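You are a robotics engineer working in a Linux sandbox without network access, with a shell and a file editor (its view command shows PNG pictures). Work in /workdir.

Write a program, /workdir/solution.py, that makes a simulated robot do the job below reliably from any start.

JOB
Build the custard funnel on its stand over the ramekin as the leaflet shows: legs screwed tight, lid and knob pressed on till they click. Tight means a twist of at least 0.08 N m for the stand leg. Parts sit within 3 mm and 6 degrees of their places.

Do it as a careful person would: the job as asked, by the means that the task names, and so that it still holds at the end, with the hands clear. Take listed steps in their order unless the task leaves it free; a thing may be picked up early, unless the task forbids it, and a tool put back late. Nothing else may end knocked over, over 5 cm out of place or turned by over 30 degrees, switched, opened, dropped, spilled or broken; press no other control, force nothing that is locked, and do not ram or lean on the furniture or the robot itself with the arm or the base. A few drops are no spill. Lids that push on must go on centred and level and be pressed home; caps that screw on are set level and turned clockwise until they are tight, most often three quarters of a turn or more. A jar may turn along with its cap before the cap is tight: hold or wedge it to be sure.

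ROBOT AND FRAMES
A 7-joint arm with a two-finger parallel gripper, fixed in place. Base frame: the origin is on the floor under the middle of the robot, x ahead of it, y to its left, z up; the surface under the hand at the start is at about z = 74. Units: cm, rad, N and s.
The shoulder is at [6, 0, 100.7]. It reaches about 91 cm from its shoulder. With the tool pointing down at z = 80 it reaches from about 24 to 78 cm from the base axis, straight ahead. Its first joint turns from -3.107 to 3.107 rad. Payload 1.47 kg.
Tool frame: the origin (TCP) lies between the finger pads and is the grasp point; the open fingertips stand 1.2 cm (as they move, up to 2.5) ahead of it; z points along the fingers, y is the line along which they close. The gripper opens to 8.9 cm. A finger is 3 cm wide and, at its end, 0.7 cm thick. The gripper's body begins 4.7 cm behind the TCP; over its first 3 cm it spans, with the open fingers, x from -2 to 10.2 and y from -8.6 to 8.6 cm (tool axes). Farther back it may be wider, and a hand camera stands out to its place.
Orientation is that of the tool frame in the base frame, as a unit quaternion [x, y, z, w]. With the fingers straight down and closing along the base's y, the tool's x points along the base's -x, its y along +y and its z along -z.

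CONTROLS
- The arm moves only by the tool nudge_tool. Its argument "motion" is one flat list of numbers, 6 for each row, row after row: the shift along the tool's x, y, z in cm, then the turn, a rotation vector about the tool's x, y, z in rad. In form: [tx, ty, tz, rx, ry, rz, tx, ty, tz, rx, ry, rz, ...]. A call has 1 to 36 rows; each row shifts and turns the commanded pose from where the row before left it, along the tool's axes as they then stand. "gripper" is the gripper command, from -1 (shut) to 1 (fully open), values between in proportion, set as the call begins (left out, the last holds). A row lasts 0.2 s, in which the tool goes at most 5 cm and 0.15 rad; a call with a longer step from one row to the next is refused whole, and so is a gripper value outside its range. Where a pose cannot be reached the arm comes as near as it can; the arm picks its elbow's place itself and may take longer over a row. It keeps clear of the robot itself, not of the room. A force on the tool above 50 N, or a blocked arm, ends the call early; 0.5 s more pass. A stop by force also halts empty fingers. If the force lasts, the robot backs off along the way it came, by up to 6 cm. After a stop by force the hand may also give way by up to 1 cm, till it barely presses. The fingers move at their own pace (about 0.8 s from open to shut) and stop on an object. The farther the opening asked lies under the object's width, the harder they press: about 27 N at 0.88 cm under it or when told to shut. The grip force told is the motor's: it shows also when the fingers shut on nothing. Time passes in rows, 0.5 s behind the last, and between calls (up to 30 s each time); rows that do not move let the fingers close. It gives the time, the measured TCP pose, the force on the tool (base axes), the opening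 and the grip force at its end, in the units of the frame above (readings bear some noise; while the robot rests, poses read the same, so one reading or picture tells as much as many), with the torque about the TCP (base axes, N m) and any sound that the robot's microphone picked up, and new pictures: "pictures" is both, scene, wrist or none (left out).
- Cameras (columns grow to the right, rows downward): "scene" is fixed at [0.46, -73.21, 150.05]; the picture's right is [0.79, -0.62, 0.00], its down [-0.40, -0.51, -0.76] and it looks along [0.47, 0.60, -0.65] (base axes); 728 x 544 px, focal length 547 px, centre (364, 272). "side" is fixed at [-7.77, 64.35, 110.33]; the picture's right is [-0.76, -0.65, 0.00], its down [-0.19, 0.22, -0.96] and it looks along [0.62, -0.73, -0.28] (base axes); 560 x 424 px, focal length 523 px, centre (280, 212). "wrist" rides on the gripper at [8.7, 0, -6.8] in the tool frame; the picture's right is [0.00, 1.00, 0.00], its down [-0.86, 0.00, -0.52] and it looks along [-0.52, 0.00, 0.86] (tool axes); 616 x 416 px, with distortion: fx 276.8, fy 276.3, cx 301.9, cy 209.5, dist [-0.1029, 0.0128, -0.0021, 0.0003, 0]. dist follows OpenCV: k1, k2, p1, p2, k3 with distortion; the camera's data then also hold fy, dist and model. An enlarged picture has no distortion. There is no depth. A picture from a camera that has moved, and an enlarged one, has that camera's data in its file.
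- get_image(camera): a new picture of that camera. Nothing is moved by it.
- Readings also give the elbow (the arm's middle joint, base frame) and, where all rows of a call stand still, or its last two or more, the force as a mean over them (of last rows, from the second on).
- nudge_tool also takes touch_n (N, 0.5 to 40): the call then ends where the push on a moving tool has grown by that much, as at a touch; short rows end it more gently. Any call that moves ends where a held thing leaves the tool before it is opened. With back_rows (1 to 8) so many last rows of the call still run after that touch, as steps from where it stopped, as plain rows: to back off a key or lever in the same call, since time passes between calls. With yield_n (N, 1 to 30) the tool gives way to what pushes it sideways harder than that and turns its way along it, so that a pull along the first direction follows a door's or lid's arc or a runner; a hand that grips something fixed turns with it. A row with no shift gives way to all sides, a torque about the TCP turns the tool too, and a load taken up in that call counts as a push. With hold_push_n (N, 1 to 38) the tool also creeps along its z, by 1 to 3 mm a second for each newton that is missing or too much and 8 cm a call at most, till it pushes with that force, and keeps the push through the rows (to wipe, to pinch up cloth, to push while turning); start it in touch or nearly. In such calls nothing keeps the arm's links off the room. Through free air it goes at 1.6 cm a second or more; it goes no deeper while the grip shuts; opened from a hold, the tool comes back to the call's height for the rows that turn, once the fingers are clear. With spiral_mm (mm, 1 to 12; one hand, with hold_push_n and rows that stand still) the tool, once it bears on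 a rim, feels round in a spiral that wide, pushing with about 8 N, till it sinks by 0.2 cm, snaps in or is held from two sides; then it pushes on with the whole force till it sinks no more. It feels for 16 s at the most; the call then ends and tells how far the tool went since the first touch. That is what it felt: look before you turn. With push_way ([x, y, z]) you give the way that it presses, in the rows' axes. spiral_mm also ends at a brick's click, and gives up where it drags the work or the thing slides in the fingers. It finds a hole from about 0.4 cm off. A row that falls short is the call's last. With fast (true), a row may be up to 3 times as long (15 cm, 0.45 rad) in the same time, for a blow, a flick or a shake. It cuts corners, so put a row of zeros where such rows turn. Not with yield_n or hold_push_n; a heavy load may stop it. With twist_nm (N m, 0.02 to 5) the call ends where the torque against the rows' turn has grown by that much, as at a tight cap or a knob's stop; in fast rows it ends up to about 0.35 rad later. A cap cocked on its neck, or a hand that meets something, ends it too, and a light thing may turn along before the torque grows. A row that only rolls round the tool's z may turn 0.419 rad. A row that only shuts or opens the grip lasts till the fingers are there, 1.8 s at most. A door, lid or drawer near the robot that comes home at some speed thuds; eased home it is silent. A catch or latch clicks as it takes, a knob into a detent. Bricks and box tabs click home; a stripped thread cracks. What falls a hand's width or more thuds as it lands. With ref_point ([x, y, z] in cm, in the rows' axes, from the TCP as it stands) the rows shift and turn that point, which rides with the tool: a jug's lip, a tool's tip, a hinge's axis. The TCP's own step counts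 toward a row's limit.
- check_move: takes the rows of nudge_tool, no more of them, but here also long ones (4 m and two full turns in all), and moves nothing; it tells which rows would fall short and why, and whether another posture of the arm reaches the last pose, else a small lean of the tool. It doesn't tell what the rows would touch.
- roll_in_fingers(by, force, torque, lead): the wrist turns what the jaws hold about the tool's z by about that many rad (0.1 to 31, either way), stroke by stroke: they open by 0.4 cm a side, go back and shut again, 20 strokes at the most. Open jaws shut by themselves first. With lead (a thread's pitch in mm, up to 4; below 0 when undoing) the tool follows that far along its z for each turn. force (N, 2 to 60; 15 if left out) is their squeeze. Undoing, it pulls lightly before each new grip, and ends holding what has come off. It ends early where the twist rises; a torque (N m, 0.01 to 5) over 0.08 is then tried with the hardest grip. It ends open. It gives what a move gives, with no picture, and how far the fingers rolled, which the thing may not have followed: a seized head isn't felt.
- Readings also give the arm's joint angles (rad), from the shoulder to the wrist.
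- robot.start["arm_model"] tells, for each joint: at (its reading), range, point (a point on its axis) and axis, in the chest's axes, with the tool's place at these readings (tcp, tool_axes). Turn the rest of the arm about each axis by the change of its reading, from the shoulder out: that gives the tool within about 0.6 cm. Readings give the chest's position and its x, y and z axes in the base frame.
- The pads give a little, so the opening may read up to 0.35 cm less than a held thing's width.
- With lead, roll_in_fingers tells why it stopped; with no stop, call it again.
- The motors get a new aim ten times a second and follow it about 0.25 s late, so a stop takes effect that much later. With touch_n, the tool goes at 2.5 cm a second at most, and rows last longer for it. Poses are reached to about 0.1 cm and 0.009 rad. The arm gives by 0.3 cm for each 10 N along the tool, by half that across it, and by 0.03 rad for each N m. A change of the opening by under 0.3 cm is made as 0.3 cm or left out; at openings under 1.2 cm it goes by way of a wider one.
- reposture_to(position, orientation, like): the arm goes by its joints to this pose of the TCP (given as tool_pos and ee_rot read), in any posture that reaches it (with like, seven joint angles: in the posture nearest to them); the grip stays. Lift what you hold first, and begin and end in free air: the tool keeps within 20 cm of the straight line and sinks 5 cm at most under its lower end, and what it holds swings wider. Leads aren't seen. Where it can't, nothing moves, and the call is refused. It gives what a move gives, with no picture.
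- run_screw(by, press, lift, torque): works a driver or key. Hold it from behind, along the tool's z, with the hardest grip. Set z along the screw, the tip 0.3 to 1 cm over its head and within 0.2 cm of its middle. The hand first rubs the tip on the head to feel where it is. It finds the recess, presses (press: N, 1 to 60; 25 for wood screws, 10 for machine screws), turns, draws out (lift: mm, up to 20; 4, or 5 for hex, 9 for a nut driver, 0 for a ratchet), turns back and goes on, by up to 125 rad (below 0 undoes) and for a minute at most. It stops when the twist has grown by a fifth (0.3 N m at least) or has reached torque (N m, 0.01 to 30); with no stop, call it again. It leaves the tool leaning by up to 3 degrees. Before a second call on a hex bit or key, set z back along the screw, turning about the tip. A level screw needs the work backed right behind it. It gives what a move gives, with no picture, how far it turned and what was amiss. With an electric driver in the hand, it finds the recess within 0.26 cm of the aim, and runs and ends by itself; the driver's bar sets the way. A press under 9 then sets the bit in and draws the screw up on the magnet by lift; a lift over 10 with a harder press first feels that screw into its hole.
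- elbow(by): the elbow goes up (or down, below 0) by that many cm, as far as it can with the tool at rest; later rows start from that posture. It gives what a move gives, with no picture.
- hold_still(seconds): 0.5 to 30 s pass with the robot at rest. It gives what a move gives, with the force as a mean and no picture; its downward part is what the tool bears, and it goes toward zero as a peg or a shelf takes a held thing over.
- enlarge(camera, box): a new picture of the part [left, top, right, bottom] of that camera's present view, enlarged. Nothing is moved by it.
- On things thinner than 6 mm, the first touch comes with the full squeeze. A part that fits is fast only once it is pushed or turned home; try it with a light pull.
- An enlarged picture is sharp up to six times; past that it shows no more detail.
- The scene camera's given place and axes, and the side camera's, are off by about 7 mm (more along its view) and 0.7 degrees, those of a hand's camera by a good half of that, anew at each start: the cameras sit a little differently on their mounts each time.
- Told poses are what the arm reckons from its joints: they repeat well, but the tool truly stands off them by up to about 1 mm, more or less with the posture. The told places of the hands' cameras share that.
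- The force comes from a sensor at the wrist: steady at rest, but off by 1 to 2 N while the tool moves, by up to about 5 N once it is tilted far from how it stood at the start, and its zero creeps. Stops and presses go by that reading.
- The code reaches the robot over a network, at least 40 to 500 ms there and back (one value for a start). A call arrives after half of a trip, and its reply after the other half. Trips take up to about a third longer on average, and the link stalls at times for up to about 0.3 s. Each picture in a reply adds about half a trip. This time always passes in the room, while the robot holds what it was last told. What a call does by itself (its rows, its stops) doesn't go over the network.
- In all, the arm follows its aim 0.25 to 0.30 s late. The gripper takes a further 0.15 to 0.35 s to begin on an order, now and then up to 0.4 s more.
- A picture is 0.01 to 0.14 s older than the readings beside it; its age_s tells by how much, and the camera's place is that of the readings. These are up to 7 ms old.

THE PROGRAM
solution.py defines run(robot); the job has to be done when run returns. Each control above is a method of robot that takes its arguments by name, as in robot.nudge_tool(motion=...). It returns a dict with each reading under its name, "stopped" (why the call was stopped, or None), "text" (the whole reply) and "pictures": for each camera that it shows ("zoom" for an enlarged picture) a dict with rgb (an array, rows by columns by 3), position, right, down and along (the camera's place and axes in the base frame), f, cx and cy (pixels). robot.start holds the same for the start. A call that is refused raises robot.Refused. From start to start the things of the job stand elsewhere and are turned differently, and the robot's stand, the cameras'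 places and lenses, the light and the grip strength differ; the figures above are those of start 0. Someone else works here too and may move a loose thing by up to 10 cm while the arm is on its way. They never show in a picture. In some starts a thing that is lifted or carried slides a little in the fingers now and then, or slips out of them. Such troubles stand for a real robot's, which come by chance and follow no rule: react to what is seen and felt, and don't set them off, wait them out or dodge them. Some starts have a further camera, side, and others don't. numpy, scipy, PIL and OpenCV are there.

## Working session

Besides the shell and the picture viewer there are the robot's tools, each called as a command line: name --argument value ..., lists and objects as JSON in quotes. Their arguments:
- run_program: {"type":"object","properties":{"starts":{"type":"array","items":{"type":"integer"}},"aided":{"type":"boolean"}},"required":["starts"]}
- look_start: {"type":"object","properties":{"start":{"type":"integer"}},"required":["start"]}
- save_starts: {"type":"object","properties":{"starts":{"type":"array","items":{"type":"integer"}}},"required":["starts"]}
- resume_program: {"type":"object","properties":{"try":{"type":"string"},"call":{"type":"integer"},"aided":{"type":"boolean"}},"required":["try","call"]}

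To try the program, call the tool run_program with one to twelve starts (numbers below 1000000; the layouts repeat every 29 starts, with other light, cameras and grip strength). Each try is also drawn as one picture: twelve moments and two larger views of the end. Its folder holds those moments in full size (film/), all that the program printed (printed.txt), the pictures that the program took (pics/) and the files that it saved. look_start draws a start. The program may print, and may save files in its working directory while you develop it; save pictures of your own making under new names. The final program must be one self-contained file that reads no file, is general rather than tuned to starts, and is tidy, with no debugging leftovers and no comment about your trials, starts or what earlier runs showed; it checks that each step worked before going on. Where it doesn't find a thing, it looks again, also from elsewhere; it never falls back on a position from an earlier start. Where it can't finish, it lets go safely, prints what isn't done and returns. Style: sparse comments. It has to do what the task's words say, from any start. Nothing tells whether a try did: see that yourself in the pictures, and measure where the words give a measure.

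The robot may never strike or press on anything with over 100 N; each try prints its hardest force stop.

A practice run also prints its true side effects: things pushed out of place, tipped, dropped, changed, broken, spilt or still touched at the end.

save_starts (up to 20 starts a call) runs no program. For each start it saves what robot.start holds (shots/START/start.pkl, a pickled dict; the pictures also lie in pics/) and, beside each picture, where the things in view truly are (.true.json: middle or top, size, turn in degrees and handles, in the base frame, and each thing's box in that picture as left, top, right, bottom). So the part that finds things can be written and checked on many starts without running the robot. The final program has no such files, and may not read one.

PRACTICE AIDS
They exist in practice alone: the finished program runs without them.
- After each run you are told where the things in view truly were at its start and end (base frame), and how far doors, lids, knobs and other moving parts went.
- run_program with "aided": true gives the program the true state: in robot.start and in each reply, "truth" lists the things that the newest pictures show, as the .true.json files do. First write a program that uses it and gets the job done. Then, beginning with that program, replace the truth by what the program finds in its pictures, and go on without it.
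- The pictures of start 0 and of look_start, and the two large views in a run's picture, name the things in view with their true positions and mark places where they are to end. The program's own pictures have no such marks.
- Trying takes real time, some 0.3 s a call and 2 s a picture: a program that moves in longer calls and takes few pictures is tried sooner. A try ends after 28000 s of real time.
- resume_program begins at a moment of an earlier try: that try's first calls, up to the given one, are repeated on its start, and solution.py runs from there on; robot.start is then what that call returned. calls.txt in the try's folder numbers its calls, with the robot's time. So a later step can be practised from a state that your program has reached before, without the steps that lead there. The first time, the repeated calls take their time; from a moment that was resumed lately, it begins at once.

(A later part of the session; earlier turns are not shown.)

View /tmp/m.png

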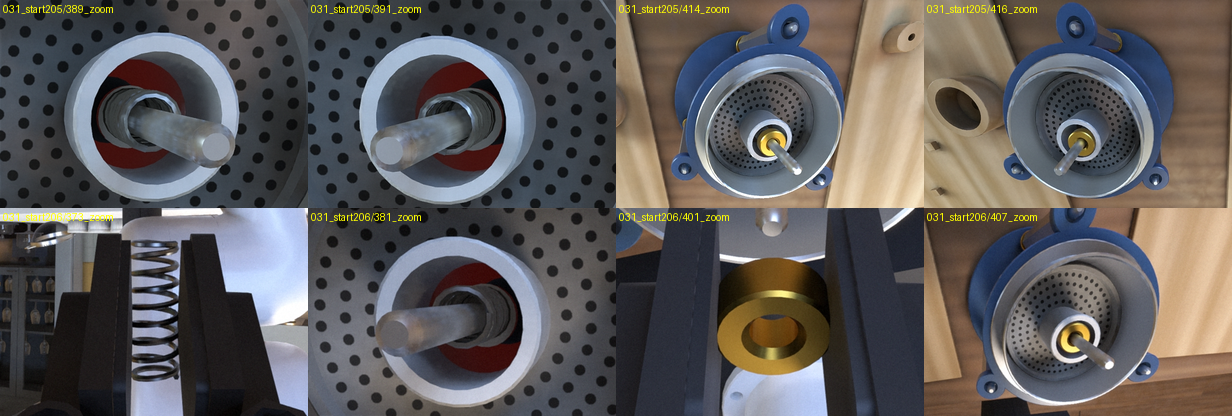

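run_program --starts '[212,213,214,215,216,217,218,219,220,221,222,223]'

```text
start 212: the program ran to its end; ended at 950 s after 456 calls; force stops 0; side effects: none; picture: runs/032_start212/film.png
truly, at the start (base frame, cm): stand foot middle [34.0, 40.8, 75.1], turned 64.0 degrees; orange ramekin middle [10.8, 44.8, 77.3], turned 123.0 degrees; stand ring middle [6.4, 61.1, 76.3], turned -44.0 degrees; steel funnel middle [22.0, 55.1, 80.8], turned -44.0 degrees; plunger middle [53.0, 34.9, 82.4], turned -47.0 degrees; strainer disc middle [42.8, 24.9, 76.6], turned -162.0 degrees; coil spring middle [37.9, 11.1, 76.5], turned 151.0 degrees; spring collar middle [61.9, 25.4, 76.1], turned -47.0 degrees; finger bar middle [54.4, 21.1, 76.2], turned -47.0 degrees; stand leg middle [12.5, 74.6, 82.7], turned -44.0 degrees; stand leg middle [16.9, 70.5, 82.7], turned -44.0 degrees; stand leg middle [21.2, 66.3, 82.7], turned -44.0 degrees; funnel lid middle [70.7, 21.0, 76.0], turned -23.0 degrees; plunger knob middle [63.7, 10.7, 76.4], turned 174.0 degrees; funnel stand board middle [12.8, 58.4, 76.7], turned -44.0 degrees
truly, at the end (base frame, cm): stand foot middle [34.0, 40.8, 75.1], turned 65.0 degrees; orange ramekin middle [34.0, 40.8, 77.6], turned 63.0 degrees; stand ring middle [34.8, 41.4, 89.8], turned -55.0 degrees; steel funnel middle [34.1, 40.8, 86.6], turned -31.0 degrees; plunger middle [34.1, 40.8, 88.6], turned -30.0 degrees; strainer disc middle [34.1, 40.8, 90.0], turned -128.0 degrees; coil spring middle [34.1, 40.8, 89.6], turned 164.0 degrees; spring collar middle [34.2, 40.8, 91.6], turned -22.0 degrees; finger bar middle [34.2, 40.8, 94.4], turned 126.0 degrees; stand leg middle [34.6, 34.2, 83.1], turned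 51.0 degrees; stand leg middle [28.1, 43.6, 83.1], turned 51.0 degrees; stand leg middle [39.5, 44.5, 83.1], turned 55.0 degrees; funnel lid middle [34.1, 40.8, 92.7], turned 18.0 degrees; plunger knob middle [34.1, 40.8, 96.4], turned -152.0 degrees; funnel stand board middle [12.8, 58.4, 76.7], turned -44.0 degrees; funnel leaflet middle [59.5, 54.8, 87.3], turned -37.0 degrees
The funnel is built.

start 213: the program ran to its end; ended at 1047 s after 472 calls; force stops 0; side effects: none; picture: runs/032_start213/film.png
truly, at the start (base frame, cm): stand foot middle [46.0, -17.2, 75.1], turned 76.0 degrees; orange ramekin middle [31.2, 2.7, 77.3], turned 20.0 degrees; stand ring middle [40.7, 18.6, 76.3], turned -88.0 degrees; steel funnel middle [47.8, 3.6, 80.8], turned -88.0 degrees; plunger middle [56.8, -32.5, 82.4], turned -90.0 degrees; strainer disc middle [40.3, -36.2, 76.6], turned 12.0 degrees; coil spring middle [65.3, -43.0, 75.6], turned 105.0 degrees; spring collar middle [56.8, -45.5, 76.1], turned -90.0 degrees; finger bar middle [48.3, -43.5, 76.2], turned -90.0 degrees; stand leg middle [54.5, 24.2, 82.7], turned -88.0 degrees; stand leg middle [54.7, 18.2, 82.7], turned -88.0 degrees; stand leg middle [55.0, 12.2, 82.7], turned -88.0 degrees; funnel lid middle [42.9, -55.3, 76.1], turned 107.0 degrees; plunger knob middle [52.7, -48.4, 76.4], turned 123.0 degrees; funnel valve board middle [45.3, -43.5, 75.6], turned -90.0 degrees; funnel leaflet middle [75.7, -7.2, 87.3], turned -86.0 degrees
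truly, at the end (base frame, cm): stand foot middle [45.9, -17.3, 75.1], turned 75.0 degrees; orange ramekin middle [45.9, -17.4, 77.6], turned -1.0 degrees; stand ring middle [46.2, -18.2, 89.8], turned -165.0 degrees; steel funnel middle [46.0, -17.3, 86.6], turned -118.0 degrees; plunger middle [46.0, -17.4, 88.6], turned -91.0 degrees; strainer disc middle [46.0, -17.3, 90.0], turned 9.0 degrees; coil spring middle [46.0, -17.4, 89.6], turned 99.0 degrees; spring collar middle [46.1, -17.4, 91.6], turned -140.0 degrees; finger bar middle [46.0, -17.3, 94.4], turned -104.0 degrees; stand leg middle [47.6, -23.7, 83.1], turned 29.0 degrees; stand leg middle [39.6, -15.6, 83.1], turned 26.0 degrees; stand leg middle [50.6, -12.6, 83.1], turned 33.0 degrees; funnel lid middle [46.0, -17.3, 92.7], turned 156.0 degrees; plunger knob middle [46.0, -17.4, 96.4], turned 141.0 degrees; funnel valve board middle [45.3, -43.5, 75.6], turned -90.0 degrees
The funnel is built.

start 214: the program ran to its end; ended at 960 s after 441 calls; force stops 0; side effects: none; picture: runs/032_start214/film.png
truly, at the start (base frame, cm): stand foot middle [41.1, -9.8, 75.1], turned -112.0 degrees; orange ramekin middle [32.5, 11.4, 77.3], turned -180.0 degrees; stand ring middle [38.2, 24.8, 76.3], turned -91.0 degrees; steel funnel middle [44.5, 9.4, 80.8], turned -91.0 degrees; plunger middle [51.8, -27.5, 82.4], turned -90.0 degrees; strainer disc middle [42.6, -28.3, 76.6], turned -94.0 degrees; coil spring middle [34.3, -37.5, 76.5], turned 73.0 degrees; spring collar middle [51.8, -40.5, 76.1], turned -90.0 degrees; finger bar middle [43.3, -38.5, 76.2], turned -90.0 degrees; stand leg middle [52.3, 29.6, 82.7], turned -91.0 degrees; stand leg middle [52.2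, 23.6, 82.7], turned -91.0 degrees; stand leg middle [52.1, 17.6, 82.7], turned -91.0 degrees; funnel lid middle [25.2, -43.3, 76.1], turned 151.0 degrees; plunger knob middle [60.1, -43.4, 75.5], turned 90.0 degrees; funnel valve board middle [40.3, -38.5, 75.6], turned -90.0 degrees
truly, at the end (base frame, cm): stand foot middle [40.8, -9.8, 75.1], turned -114.0 degrees; orange ramekin middle [40.9, -9.7, 77.6], turned 99.0 degrees; stand ring middle [41.7, -10.1, 89.8], turned -114.0 degrees; steel funnel middle [40.8, -9.8, 86.6], turned -131.0 degrees; plunger middle [40.8, -9.8, 88.6], turned -63.0 degrees; strainer disc middle [40.8, -9.7, 90.0], turned -89.0 degrees; coil spring middle [40.8, -9.7, 89.6], turned 83.0 degrees; finger bar middle [40.8, -9.8, 94.4], turned 66.0 degrees; stand leg middle [46.9, -12.4, 83.1], turned -34.0 degrees; stand leg middle [35.5, -13.7, 83.1], turned 20.0 degrees; stand leg middle [40.1, -3.2, 83.1], turned 40.0 degrees; funnel lid middle [40.8, -9.8, 92.7], turned -159.0 degrees; plunger knob middle [40.9, -9.8, 96.4], turned 100.0 degrees; funnel stand board middle [40.6, 18.3, 76.7], turned -91.0 degrees; funnel leaflet middle [69.4, -6.0, 87.3], turned -91.0 degrees
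The funnel is built.

start 215: the program ran to its end; ended at 957 s after 457 calls; force stops 0; side effects: none; picture: runs/032_start215/film.png
truly, at the start (base frame, cm): stand foot middle [35.2, -15.3, 75.1], turned 118.0 degrees; orange ramekin middle [28.4, 5.1, 77.3], turned -92.0 degrees; stand ring middle [36.4, 20.3, 76.3], turned -92.0 degrees; steel funnel middle [42.4, 4.8, 80.8], turned -92.0 degrees; plunger middle [51.8, -32.5, 82.4], turned -91.0 degrees; strainer disc middle [28.4, -37.5, 76.6], turned 149.0 degrees; coil spring middle [60.3, -40.8, 75.6], turned -53.0 degrees; spring collar middle [51.6, -45.5, 76.1], turned -91.0 degrees; finger bar middle [43.1, -43.3, 76.2], turned -91.0 degrees; stand leg middle [50.6, 24.8, 82.7], turned -92.0 degrees; stand leg middle [50.4, 18.8, 82.7], turned -92.0 degrees; stand leg middle [50.2, 12.8, 82.7], turned -92.0 degrees; funnel lid middle [31.4, -51.5, 76.1], turned -112.0 degrees; plunger knob middle [46.4, -52.0, 76.4], turned 179.0 degrees; funnel leaflet middle [73.1, -14.9, 87.3], turned -82.0 degrees; funnel stand board middle [38.7, 13.7, 76.7], turned -92.0 degrees
truly, at the end (base frame, cm): stand foot middle [35.2, -15.5, 75.1], turned 117.0 degrees; orange ramekin middle [35.3, -15.4, 77.6], turned 177.0 degrees; stand ring middle [36.0, -16.1, 89.8], turned -123.0 degrees; steel funnel middle [35.2, -15.6, 86.6], turned -141.0 degrees; plunger middle [35.3, -15.6, 88.6], turned -73.0 degrees; strainer disc middle [35.2, -15.6, 90.0], turned -172.0 degrees; coil spring middle [35.3, -15.6, 89.6], turned -57.0 degrees; spring collar middle [35.3, -15.7, 91.6], turned -80.0 degrees; finger bar middle [35.2, -15.6, 94.4], turned -64.0 degrees; stand leg middle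 [40.7, -19.1, 83.1], turned -39.0 degrees; stand leg middle [29.3, -18.5, 83.1], turned 9.0 degrees; stand leg middle [35.6, -8.9, 83.1], turned 34.0 degrees; funnel lid middle [35.2, -15.6, 92.7], turned -72.0 degrees; plunger knob middle [35.3, -15.6, 96.4], turned -169.0 degrees; funnel valve board middle [40.0, -43.3, 75.6], turned -91.0 degrees
The funnel is built.

start 216: the program ran to its end; ended at 1043 s after 459 calls; force stops 0; side effects: none; picture: runs/032_start216/film.png
truly, at the start (base frame, cm): stand foot middle [47.1, 32.4, 75.1], turned -131.0 degrees; orange ramekin middle [17.2, 33.8, 77.3], turned 125.0 degrees; stand ring middle [15.6, 51.5, 76.3], turned -48.0 degrees; steel funnel middle [30.7, 44.5, 80.8], turned -48.0 degrees; plunger middle [62.8, 24.4, 82.4], turned -43.0 degrees; strainer disc middle [45.5, 8.9, 76.6], turned 60.0 degrees; coil spring middle [87.8, 11.7, 75.6], turned 145.0 degrees; spring collar middle [72.3, 15.5, 76.1], turned -43.0 degrees; finger bar middle [65.0, 10.7, 76.2], turned -43.0 degrees; stand leg middle [22.8, 64.6, 82.7], turned -48.0 degrees; stand leg middle [26.8, 60.2, 82.7], turned -48.0 degrees; stand leg middle [30.8, 55.7, 82.7], turned -48.0 degrees; funnel lid middle [72.8, 1.1, 76.1], turned 65.0 degrees; plunger knob middle [59.2, -9.6, 76.4], turned 56.0 degrees; funnel leaflet middle [58.2, 54.0, 87.3], turned -46.0 degrees; funnel stand board middle [21.9, 48.4, 76.7], turned -48.0 degrees
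truly, at the end (base frame, cm): stand foot middle [47.0, 32.4, 75.1], turned -130.0 degrees; orange ramekin middle [47.1, 32.4, 77.6], turned 94.0 degrees; stand ring middle [47.8, 31.9, 89.8], turned -130.0 degrees; steel funnel middle [47.0, 32.5, 86.6], turned -81.0 degrees; plunger middle [47.0, 32.5, 88.6], turned -34.0 degrees; strainer disc middle [47.0, 32.5, 90.0], turned 93.0 degrees; coil spring middle [46.9, 32.6, 89.6], turned -173.0 degrees; spring collar middle [47.0, 32.6, 91.6], turned -28.0 degrees; finger bar middle [47.0, 32.6, 94.4], turned 113.0 degrees; stand leg middle [52.1, 28.2, 83.1], turned 34.0 degrees; stand leg middle [40.8, 30.1, 83.1], turned 97.0 degrees; stand leg middle [48.2, 38.9, 83.1], turned 96.0 degrees; funnel lid middle [47.0, 32.5, 92.7], turned 105.0 degrees; plunger knob middle [47.0, 32.5, 96.4], turned 94.0 degrees; funnel leaflet middle [58.2, 54.0, 87.3], turned -46.0 degrees; funnel valve board middle [62.9, 8.5, 75.6], turned -43.0 degrees
The funnel is built.

start 217: the program ran to its end; ended at 975 s after 469 calls; force stops 0; side effects: none; picture: runs/032_start217/film.png
truly, at the start (base frame, cm): stand foot middle [51.4, 27.3, 75.1], turned -48.0 degrees; orange ramekin middle [30.8, 32.1, 77.3], turned -44.0 degrees; stand ring middle [24.7, 48.2, 76.3], turned -44.0 degrees; steel funnel middle [40.3, 42.4, 80.8], turned -44.0 degrees; plunger middle [70.4, 20.4, 82.4], turned -40.0 degrees; strainer disc middle [55.5, 4.8, 76.6], turned 151.0 degrees; coil spring middle [77.2, -4.9, 76.5], turned -37.0 degrees; spring collar middle [80.3, 12.0, 76.1], turned -40.0 degrees; finger bar middle [73.3, 6.8, 76.2], turned -40.0 degrees; stand leg middle [30.8, 61.8, 82.7], turned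 -44.0 degrees; stand leg middle [35.2, 57.7, 82.7], turned -44.0 degrees; stand leg middle [39.5, 53.5, 82.7], turned -44.0 degrees; funnel lid middle [68.8, -8.3, 76.1], turned 39.0 degrees; plunger knob middle [87.7, 2.3, 76.4], turned 129.0 degrees
truly, at the end (base frame, cm): stand foot middle [51.4, 27.2, 75.1], turned -47.0 degrees; orange ramekin middle [51.5, 27.3, 77.6], turned -136.0 degrees; stand ring middle [52.1, 27.9, 89.8], turned -47.0 degrees; steel funnel middle [51.4, 27.2, 86.6], turned -36.0 degrees; plunger middle [51.5, 27.2, 88.7], turned -28.0 degrees; strainer disc middle [51.5, 27.2, 90.0], turned -167.0 degrees; coil spring middle [51.5, 27.3, 89.6], turned -9.0 degrees; spring collar middle [51.5, 27.2, 91.6], turned -29.0 degrees; finger bar middle [51.5, 27.2, 94.4], turned -50.0 degrees; stand leg middle [52.8, 20.8, 83.1], turned 80.0 degrees; stand leg middle [45.1, 29.2, 83.1], turned 104.0 degrees; stand leg middle [56.3, 31.7, 83.1], turned 79.0 degrees; funnel lid middle [51.4, 27.2, 92.7], turned 83.0 degrees; plunger knob middle [51.5, 27.2, 96.4], turned -178.0 degrees; funnel stand board middle [31.1, 45.5, 76.7], turned -44.0 degrees; funnel leaflet middle [74.9, 44.9, 87.3], turned -51.0 degrees
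ramekin: it is no longer where it was
The funnel is built.

start 218: the program ran to its end; ended at 1069 s after 449 calls; force stops 0; side effects: none; picture: runs/032_start218/film.png
truly, at the start (base frame, cm): stand foot middle [54.7, 25.6, 75.1], turned -41.0 degrees; orange ramekin middle [30.7, 29.2, 77.3], turned 41.0 degrees; stand ring middle [25.9, 48.3, 76.3], turned -47.0 degrees; steel funnel middle [41.1, 41.5, 80.8], turned -47.0 degrees; plunger middle [71.1, 19.9, 82.4], turned -42.0 degrees; strainer disc middle [59.7, 9.7, 76.6], turned 129.0 degrees; coil spring middle [76.1, 9.9, 76.5], turned -145.0 degrees; spring collar middle [80.8, 11.2, 76.1], turned -42.0 degrees; finger bar middle [73.6, 6.2, 76.2], turned -42.0 degrees; stand leg middle [32.8, 61.5, 82.7], turned -47.0 degrees; stand leg middle [36.9, 57.1, 82.7], turned -47.0 degrees; stand leg middle [41.0, 52.7, 82.7], turned -47.0 degrees; funnel lid middle [75.5, -6.7, 76.1], turned 137.0 degrees; plunger knob middle [83.0, 0.4, 76.4], turned 43.0 degrees; funnel valve board middle [71.6, 4.0, 75.6], turned -42.0 degrees
truly, at the end (base frame, cm): stand foot middle [54.7, 25.6, 75.1], turned -41.0 degrees; orange ramekin middle [54.7, 25.6, 77.6], turned 7.0 degrees; stand ring middle [55.3, 26.4, 89.8], turned -41.0 degrees; steel funnel middle [54.7, 25.6, 86.6], turned -64.0 degrees; plunger middle [54.7, 25.6, 88.6], turned -40.0 degrees; strainer disc middle [54.7, 25.6, 90.0], turned 131.0 degrees; coil spring middle [54.8, 25.6, 89.6], turned -115.0 degrees; spring collar middle [54.7, 25.6, 91.6], turned -42.0 degrees; finger bar middle [54.7, 25.6, 94.4], turned -40.0 degrees; stand leg middle [56.9, 19.4, 83.1], turned 88.0 degrees; stand leg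 middle [48.2, 26.8, 83.1], turned 88.0 degrees; stand leg middle [59.0, 30.6, 83.1], turned 96.0 degrees; funnel lid middle [54.7, 25.6, 92.7], turned 165.0 degrees; plunger knob middle [54.7, 25.6, 96.4], turned 58.0 degrees; funnel stand board middle [32.2, 45.2, 76.7], turned -47.0 degrees; funnel leaflet middle [70.2, 53.1, 87.3], turned -31.0 degrees
The funnel is built.

start 219: the program ran to its end; ended at 1037 s after 452 calls; force stops 0; side effects: none; picture: runs/032_start219/film.png
truly, at the start (base frame, cm): stand foot middle [48.3, -8.3, 75.1], turned -87.0 degrees; orange ramekin middle [29.4, 7.8, 77.3], turned 12.0 degrees; stand ring middle [41.3, 25.3, 76.3], turned -92.0 degrees; steel funnel middle [47.2, 9.8, 80.8], turned -92.0 degrees; plunger middle [56.8, -27.5, 82.4], turned -90.0 degrees; strainer disc middle [29.8, -29.2, 76.6], turned 36.0 degrees; coil spring middle [52.6, -50.8, 76.5], turned 4.0 degrees; spring collar middle [56.8, -40.5, 76.1], turned -90.0 degrees; finger bar middle [48.3, -38.5, 76.2], turned -90.0 degrees; stand leg middle [55.6, 29.7, 82.7], turned -92.0 degrees; stand leg middle [55.3, 23.7, 82.7], turned -92.0 degrees; stand leg middle [55.1, 17.7, 82.7], turned -92.0 degrees; funnel lid middle [32.9, -53.9, 75.8], turned -42.0 degrees; plunger knob middle [65.6, -43.5, 75.5], turned 169.0 degrees; funnel stand board middle [43.6, 18.7, 76.7], turned -92.0 degrees
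truly, at the end (base frame, cm): stand foot middle [48.0, -8.2, 75.1], turned -86.0 degrees; orange ramekin middle [48.0, -8.2, 77.6], turned -13.0 degrees; stand ring middle [49.0, -8.1, 89.8], turned -86.0 degrees; steel funnel middle [48.1, -8.2, 86.6], turned -112.0 degrees; plunger middle [48.1, -8.2, 88.6], turned -67.0 degrees; strainer disc middle [48.1, -8.2, 90.0], turned 108.0 degrees; coil spring middle [48.1, -8.1, 89.6], turned 26.0 degrees; spring collar middle [48.2, -8.2, 91.6], turned -77.0 degrees; finger bar middle [48.1, -8.2, 94.4], turned -87.0 degrees; stand leg middle [45.1, -14.1, 83.1], turned -25.0 degrees; stand leg middle [44.4, -2.7, 83.1], turned 55.0 degrees; stand leg middle [54.6, -7.8, 83.1], turned 58.0 degrees; funnel lid middle [48.1, -8.2, 92.7], turned 5.0 degrees; plunger knob middle [48.1, -8.2, 96.4], turned 170.0 degrees; funnel stand board middle [43.6, 18.7, 76.7], turned -93.0 degrees; funnel leaflet middle [77.4, -10.9, 87.3], turned -84.0 degrees
The funnel is built.

start 220: the program ran to its end; ended at 1021 s after 434 calls; force stops 0; side effects: none; picture: runs/032_start220/film.png
truly, at the start (base frame, cm): stand foot middle [47.9, 19.7, 75.1], turned -61.0 degrees; orange ramekin middle [27.0, 26.0, 77.3], turned 45.0 degrees; stand ring middle [22.8, 42.9, 76.3], turned -40.0 degrees; steel funnel middle [38.7, 38.0, 80.8], turned -40.0 degrees; plunger middle [71.3, 17.2, 82.4], turned -48.0 degrees; strainer disc middle [61.7, 2.4, 76.6], turned 57.0 degrees; coil spring middle [78.9, 14.5, 76.5], turned 16.0 degrees; spring collar middle [80.0, 7.5, 76.1], turned -48.0 degrees; finger bar middle [72.3, 3.3, 76.2], turned -48.0 degrees; stand leg middle [28.1, 56.9, 82.7], turned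 -40.0 degrees; stand leg middle [32.6, 53.0, 82.7], turned -40.0 degrees; stand leg middle [37.2, 49.1, 82.7], turned -40.0 degrees; funnel lid middle [73.8, -11.3, 76.1], turned -18.0 degrees; plunger knob middle [85.1, -0.6, 76.4], turned -121.0 degrees; funnel valve board middle [70.1, 1.3, 75.6], turned -48.0 degrees; funnel stand board middle [29.4, 40.7, 76.7], turned -40.0 degrees
truly, at the end (base frame, cm): stand foot middle [47.9, 19.6, 75.1], turned -61.0 degrees; orange ramekin middle [47.8, 19.5, 77.6], turned -20.0 degrees; stand ring middle [48.7, 20.0, 89.8], turned -61.0 degrees; steel funnel middle [47.9, 19.5, 86.6], turned -62.0 degrees; plunger middle [48.0, 19.5, 88.6], turned -40.0 degrees; strainer disc middle [47.9, 19.5, 90.0], turned 88.0 degrees; coil spring middle [47.9, 19.5, 89.6], turned 3.0 degrees; spring collar middle [48.0, 19.5, 91.6], turned -47.0 degrees; finger bar middle [48.0, 19.5, 94.4], turned -59.0 degrees; stand leg middle [47.7, 13.0, 83.1], turned 58.0 degrees; stand leg middle [42.2, 23.0, 83.1], turned 92.0 degrees; stand leg middle [53.6, 22.8, 83.1], turned 73.0 degrees; funnel lid middle [47.9, 19.5, 92.7], turned 32.0 degrees; plunger knob middle [48.0, 19.4, 96.4], turned -98.0 degrees; funnel stand board middle [29.4, 40.7, 76.7], turned -40.0 degrees; funnel leaflet middle [67.8, 48.6, 87.3], turned -52.0 degrees
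The funnel is built.

start 221: the program ran to its end; ended at 986 s after 464 calls; force stops 0; side effects: none; picture: runs/032_start221/film.png
truly, at the start (base frame, cm): stand foot middle [46.2, 32.8, 75.1], turned -164.0 degrees; orange ramekin middle [19.2, 30.7, 77.3], turned 160.0 degrees; stand ring middle [16.1, 51.4, 76.3], turned -45.0 degrees; steel funnel middle [31.5, 45.3, 80.8], turned -45.0 degrees; plunger middle [63.6, 22.8, 82.4], turned -46.0 degrees; strainer disc middle [47.4, 2.1, 76.6], turned -121.0 degrees; coil spring middle [59.7, 9.2, 76.5], turned -159.0 degrees; spring collar middle [72.6, 13.4, 76.1], turned -46.0 degrees; finger bar middle [65.0, 9.0, 76.2], turned -46.0 degrees; stand leg middle [22.5, 64.9, 82.7], turned -45.0 degrees; stand leg middle [26.7, 60.7, 82.7], turned -45.0 degrees; stand leg middle [31.0, 56.4, 82.7], turned -45.0 degrees; funnel lid middle [60.9, -9.0, 76.1], turned -83.0 degrees; plunger knob middle [72.5, 25.6, 75.5], turned -45.0 degrees; funnel valve board middle [62.9, 6.9, 75.6], turned -46.0 degrees
truly, at the end (base frame, cm): stand foot middle [46.2, 32.8, 75.1], turned -164.0 degrees; orange ramekin middle [46.3, 32.8, 77.6], turned 129.0 degrees; stand ring middle [46.9, 33.5, 89.8], turned -43.0 degrees; steel funnel middle [46.3, 32.8, 86.6], turned -67.0 degrees; plunger middle [46.3, 32.8, 88.6], turned -45.0 degrees; strainer disc middle [46.3, 32.8, 90.0], turned -98.0 degrees; coil spring middle [46.3, 32.8, 89.6], turned -145.0 degrees; spring collar middle [46.3, 32.8, 91.6], turned -14.0 degrees; finger bar middle [46.3, 32.8, 94.4], turned -44.0 degrees; stand leg middle [48.1, 26.5, 83.1], turned 20.0 degrees; stand leg middle [39.8, 34.3, 83.1], turned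 90.0 degrees; stand leg middle [50.8, 37.6, 83.1], turned 105.0 degrees; funnel lid middle [46.3, 32.8, 92.7], turned -33.0 degrees; plunger knob middle [46.3, 32.7, 96.4], turned 7.0 degrees; funnel leaflet middle [60.5, 54.7, 87.3], turned -44.0 degrees; funnel stand board middle [22.5, 48.6, 76.7], turned -45.0 degrees
ring: it did not come up
The funnel is built.

start 222: the program ran to its end; ended at 988 s after 461 calls; force stops 0; side effects: none; picture: runs/032_start222/film.png
truly, at the start (base frame, cm): stand foot middle [57.0, 30.8, 75.1], turned -47.0 degrees; orange ramekin middle [32.0, 29.0, 77.3], turned -148.0 degrees; stand ring middle [24.8, 46.5, 76.3], turned -42.0 degrees; steel funnel middle [40.6, 41.3, 80.8], turned -42.0 degrees; plunger middle [73.2, 19.5, 82.4], turned -46.0 degrees; strainer disc middle [58.0, 1.7, 76.6], turned -124.0 degrees; coil spring middle [74.6, 12.9, 76.5], turned 15.0 degrees; spring collar middle [82.2, 10.2, 76.1], turned -46.0 degrees; finger bar middle [74.7, 5.7, 76.2], turned -46.0 degrees; stand leg middle [30.4, 60.3, 82.7], turned -42.0 degrees; stand leg middle [34.9, 56.4, 82.7], turned -42.0 degrees; stand leg middle [39.4, 52.4, 82.7], turned -42.0 degrees; funnel lid middle [74.6, -9.0, 76.1], turned -100.0 degrees; plunger knob middle [68.2, 5.6, 76.4], turned -104.0 degrees; funnel valve board middle [72.6, 3.6, 75.6], turned -46.0 degrees
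truly, at the end (base frame, cm): stand foot middle [57.0, 30.8, 75.1], turned -47.0 degrees; orange ramekin middle [57.0, 30.8, 77.6], turned 168.0 degrees; stand ring middle [57.7, 31.5, 89.8], turned -47.0 degrees; steel funnel middle [57.0, 30.9, 86.6], turned -50.0 degrees; plunger middle [57.0, 30.9, 88.6], turned -26.0 degrees; strainer disc middle [57.0, 30.9, 90.0], turned -126.0 degrees; coil spring middle [57.0, 30.9, 89.6], turned 61.0 degrees; spring collar middle [57.0, 30.9, 91.6], turned -11.0 degrees; finger bar middle [57.0, 30.9, 94.4], turned -48.0 degrees; stand leg middle [58.5, 24.4, 83.1], turned 79.0 degrees; stand leg middle [50.7, 32.7, 83.1], turned 86.0 degrees; stand leg middle [61.8, 35.3, 83.1], turned 87.0 degrees; funnel lid middle [57.0, 30.9, 92.7], turned -56.0 degrees; plunger knob middle [57.1, 30.9, 96.4], turned -71.0 degrees; funnel stand board middle [31.4, 44.1, 76.7], turned -42.0 degrees; funnel leaflet middle [80.4, 42.5, 87.3], turned -40.0 degrees
The funnel is built.

start 223: the program ran to its end; ended at 985 s after 444 calls; force stops 0; side effects: none; picture: runs/032_start223/film.png
truly, at the start (base frame, cm): stand foot middle [46.5, 40.2, 75.1], turned 100.0 degrees; orange ramekin middle [21.0, 36.3, 77.3], turned -140.0 degrees; stand ring middle [16.1, 58.5, 76.3], turned -45.0 degrees; steel funnel middle [31.5, 52.3, 80.8], turned -45.0 degrees; plunger middle [63.2, 31.3, 82.4], turned -46.0 degrees; strainer disc middle [49.1, 13.2, 76.6], turned 19.0 degrees; coil spring middle [75.5, 11.5, 76.5], turned -95.0 degrees; spring collar middle [72.2, 21.9, 76.1], turned -46.0 degrees; finger bar middle [64.7, 17.5, 76.2], turned -46.0 degrees; stand leg middle [22.5, 72.0, 82.7],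 turned -45.0 degrees; stand leg middle [26.7, 67.7, 82.7], turned -45.0 degrees; stand leg middle [31.0, 63.5, 82.7], turned -45.0 degrees; funnel lid middle [57.0, -0.1, 76.1], turned 91.0 degrees; plunger knob middle [67.3, 7.5, 76.4], turned -95.0 degrees; funnel valve board middle [62.5, 15.4, 75.6], turned -46.0 degrees
truly, at the end (base frame, cm): stand foot middle [46.4, 40.1, 75.1], turned 100.0 degrees; orange ramekin middle [46.4, 40.2, 77.6], turned -162.0 degrees; stand ring middle [46.8, 41.1, 89.8], turned -20.0 degrees; steel funnel middle [46.4, 40.1, 86.6], turned -112.0 degrees; plunger middle [46.4, 40.1, 88.6], turned -24.0 degrees; strainer disc middle [46.4, 40.1, 90.0], turned 43.0 degrees; coil spring middle [46.5, 40.1, 89.6], turned -67.0 degrees; spring collar middle [46.4, 40.1, 91.6], turned -17.0 degrees; finger bar middle [46.4, 40.2, 94.4], turned -21.0 degrees; stand leg middle [50.7, 35.1, 83.1], turned 42.0 degrees; stand leg middle [39.9, 39.0, 83.1], turned 111.0 degrees; stand leg middle [48.7, 46.3, 83.1], turned 115.0 degrees; funnel lid middle [46.4, 40.1, 92.7], turned 146.0 degrees; plunger knob middle [46.4, 40.1, 96.4], turned -57.0 degrees; funnel leaflet middle [70.2, 48.6, 87.3], turned -44.0 degrees; funnel valve board middle [62.5, 15.4, 75.6], turned -46.0 degrees
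The funnel is built.
```

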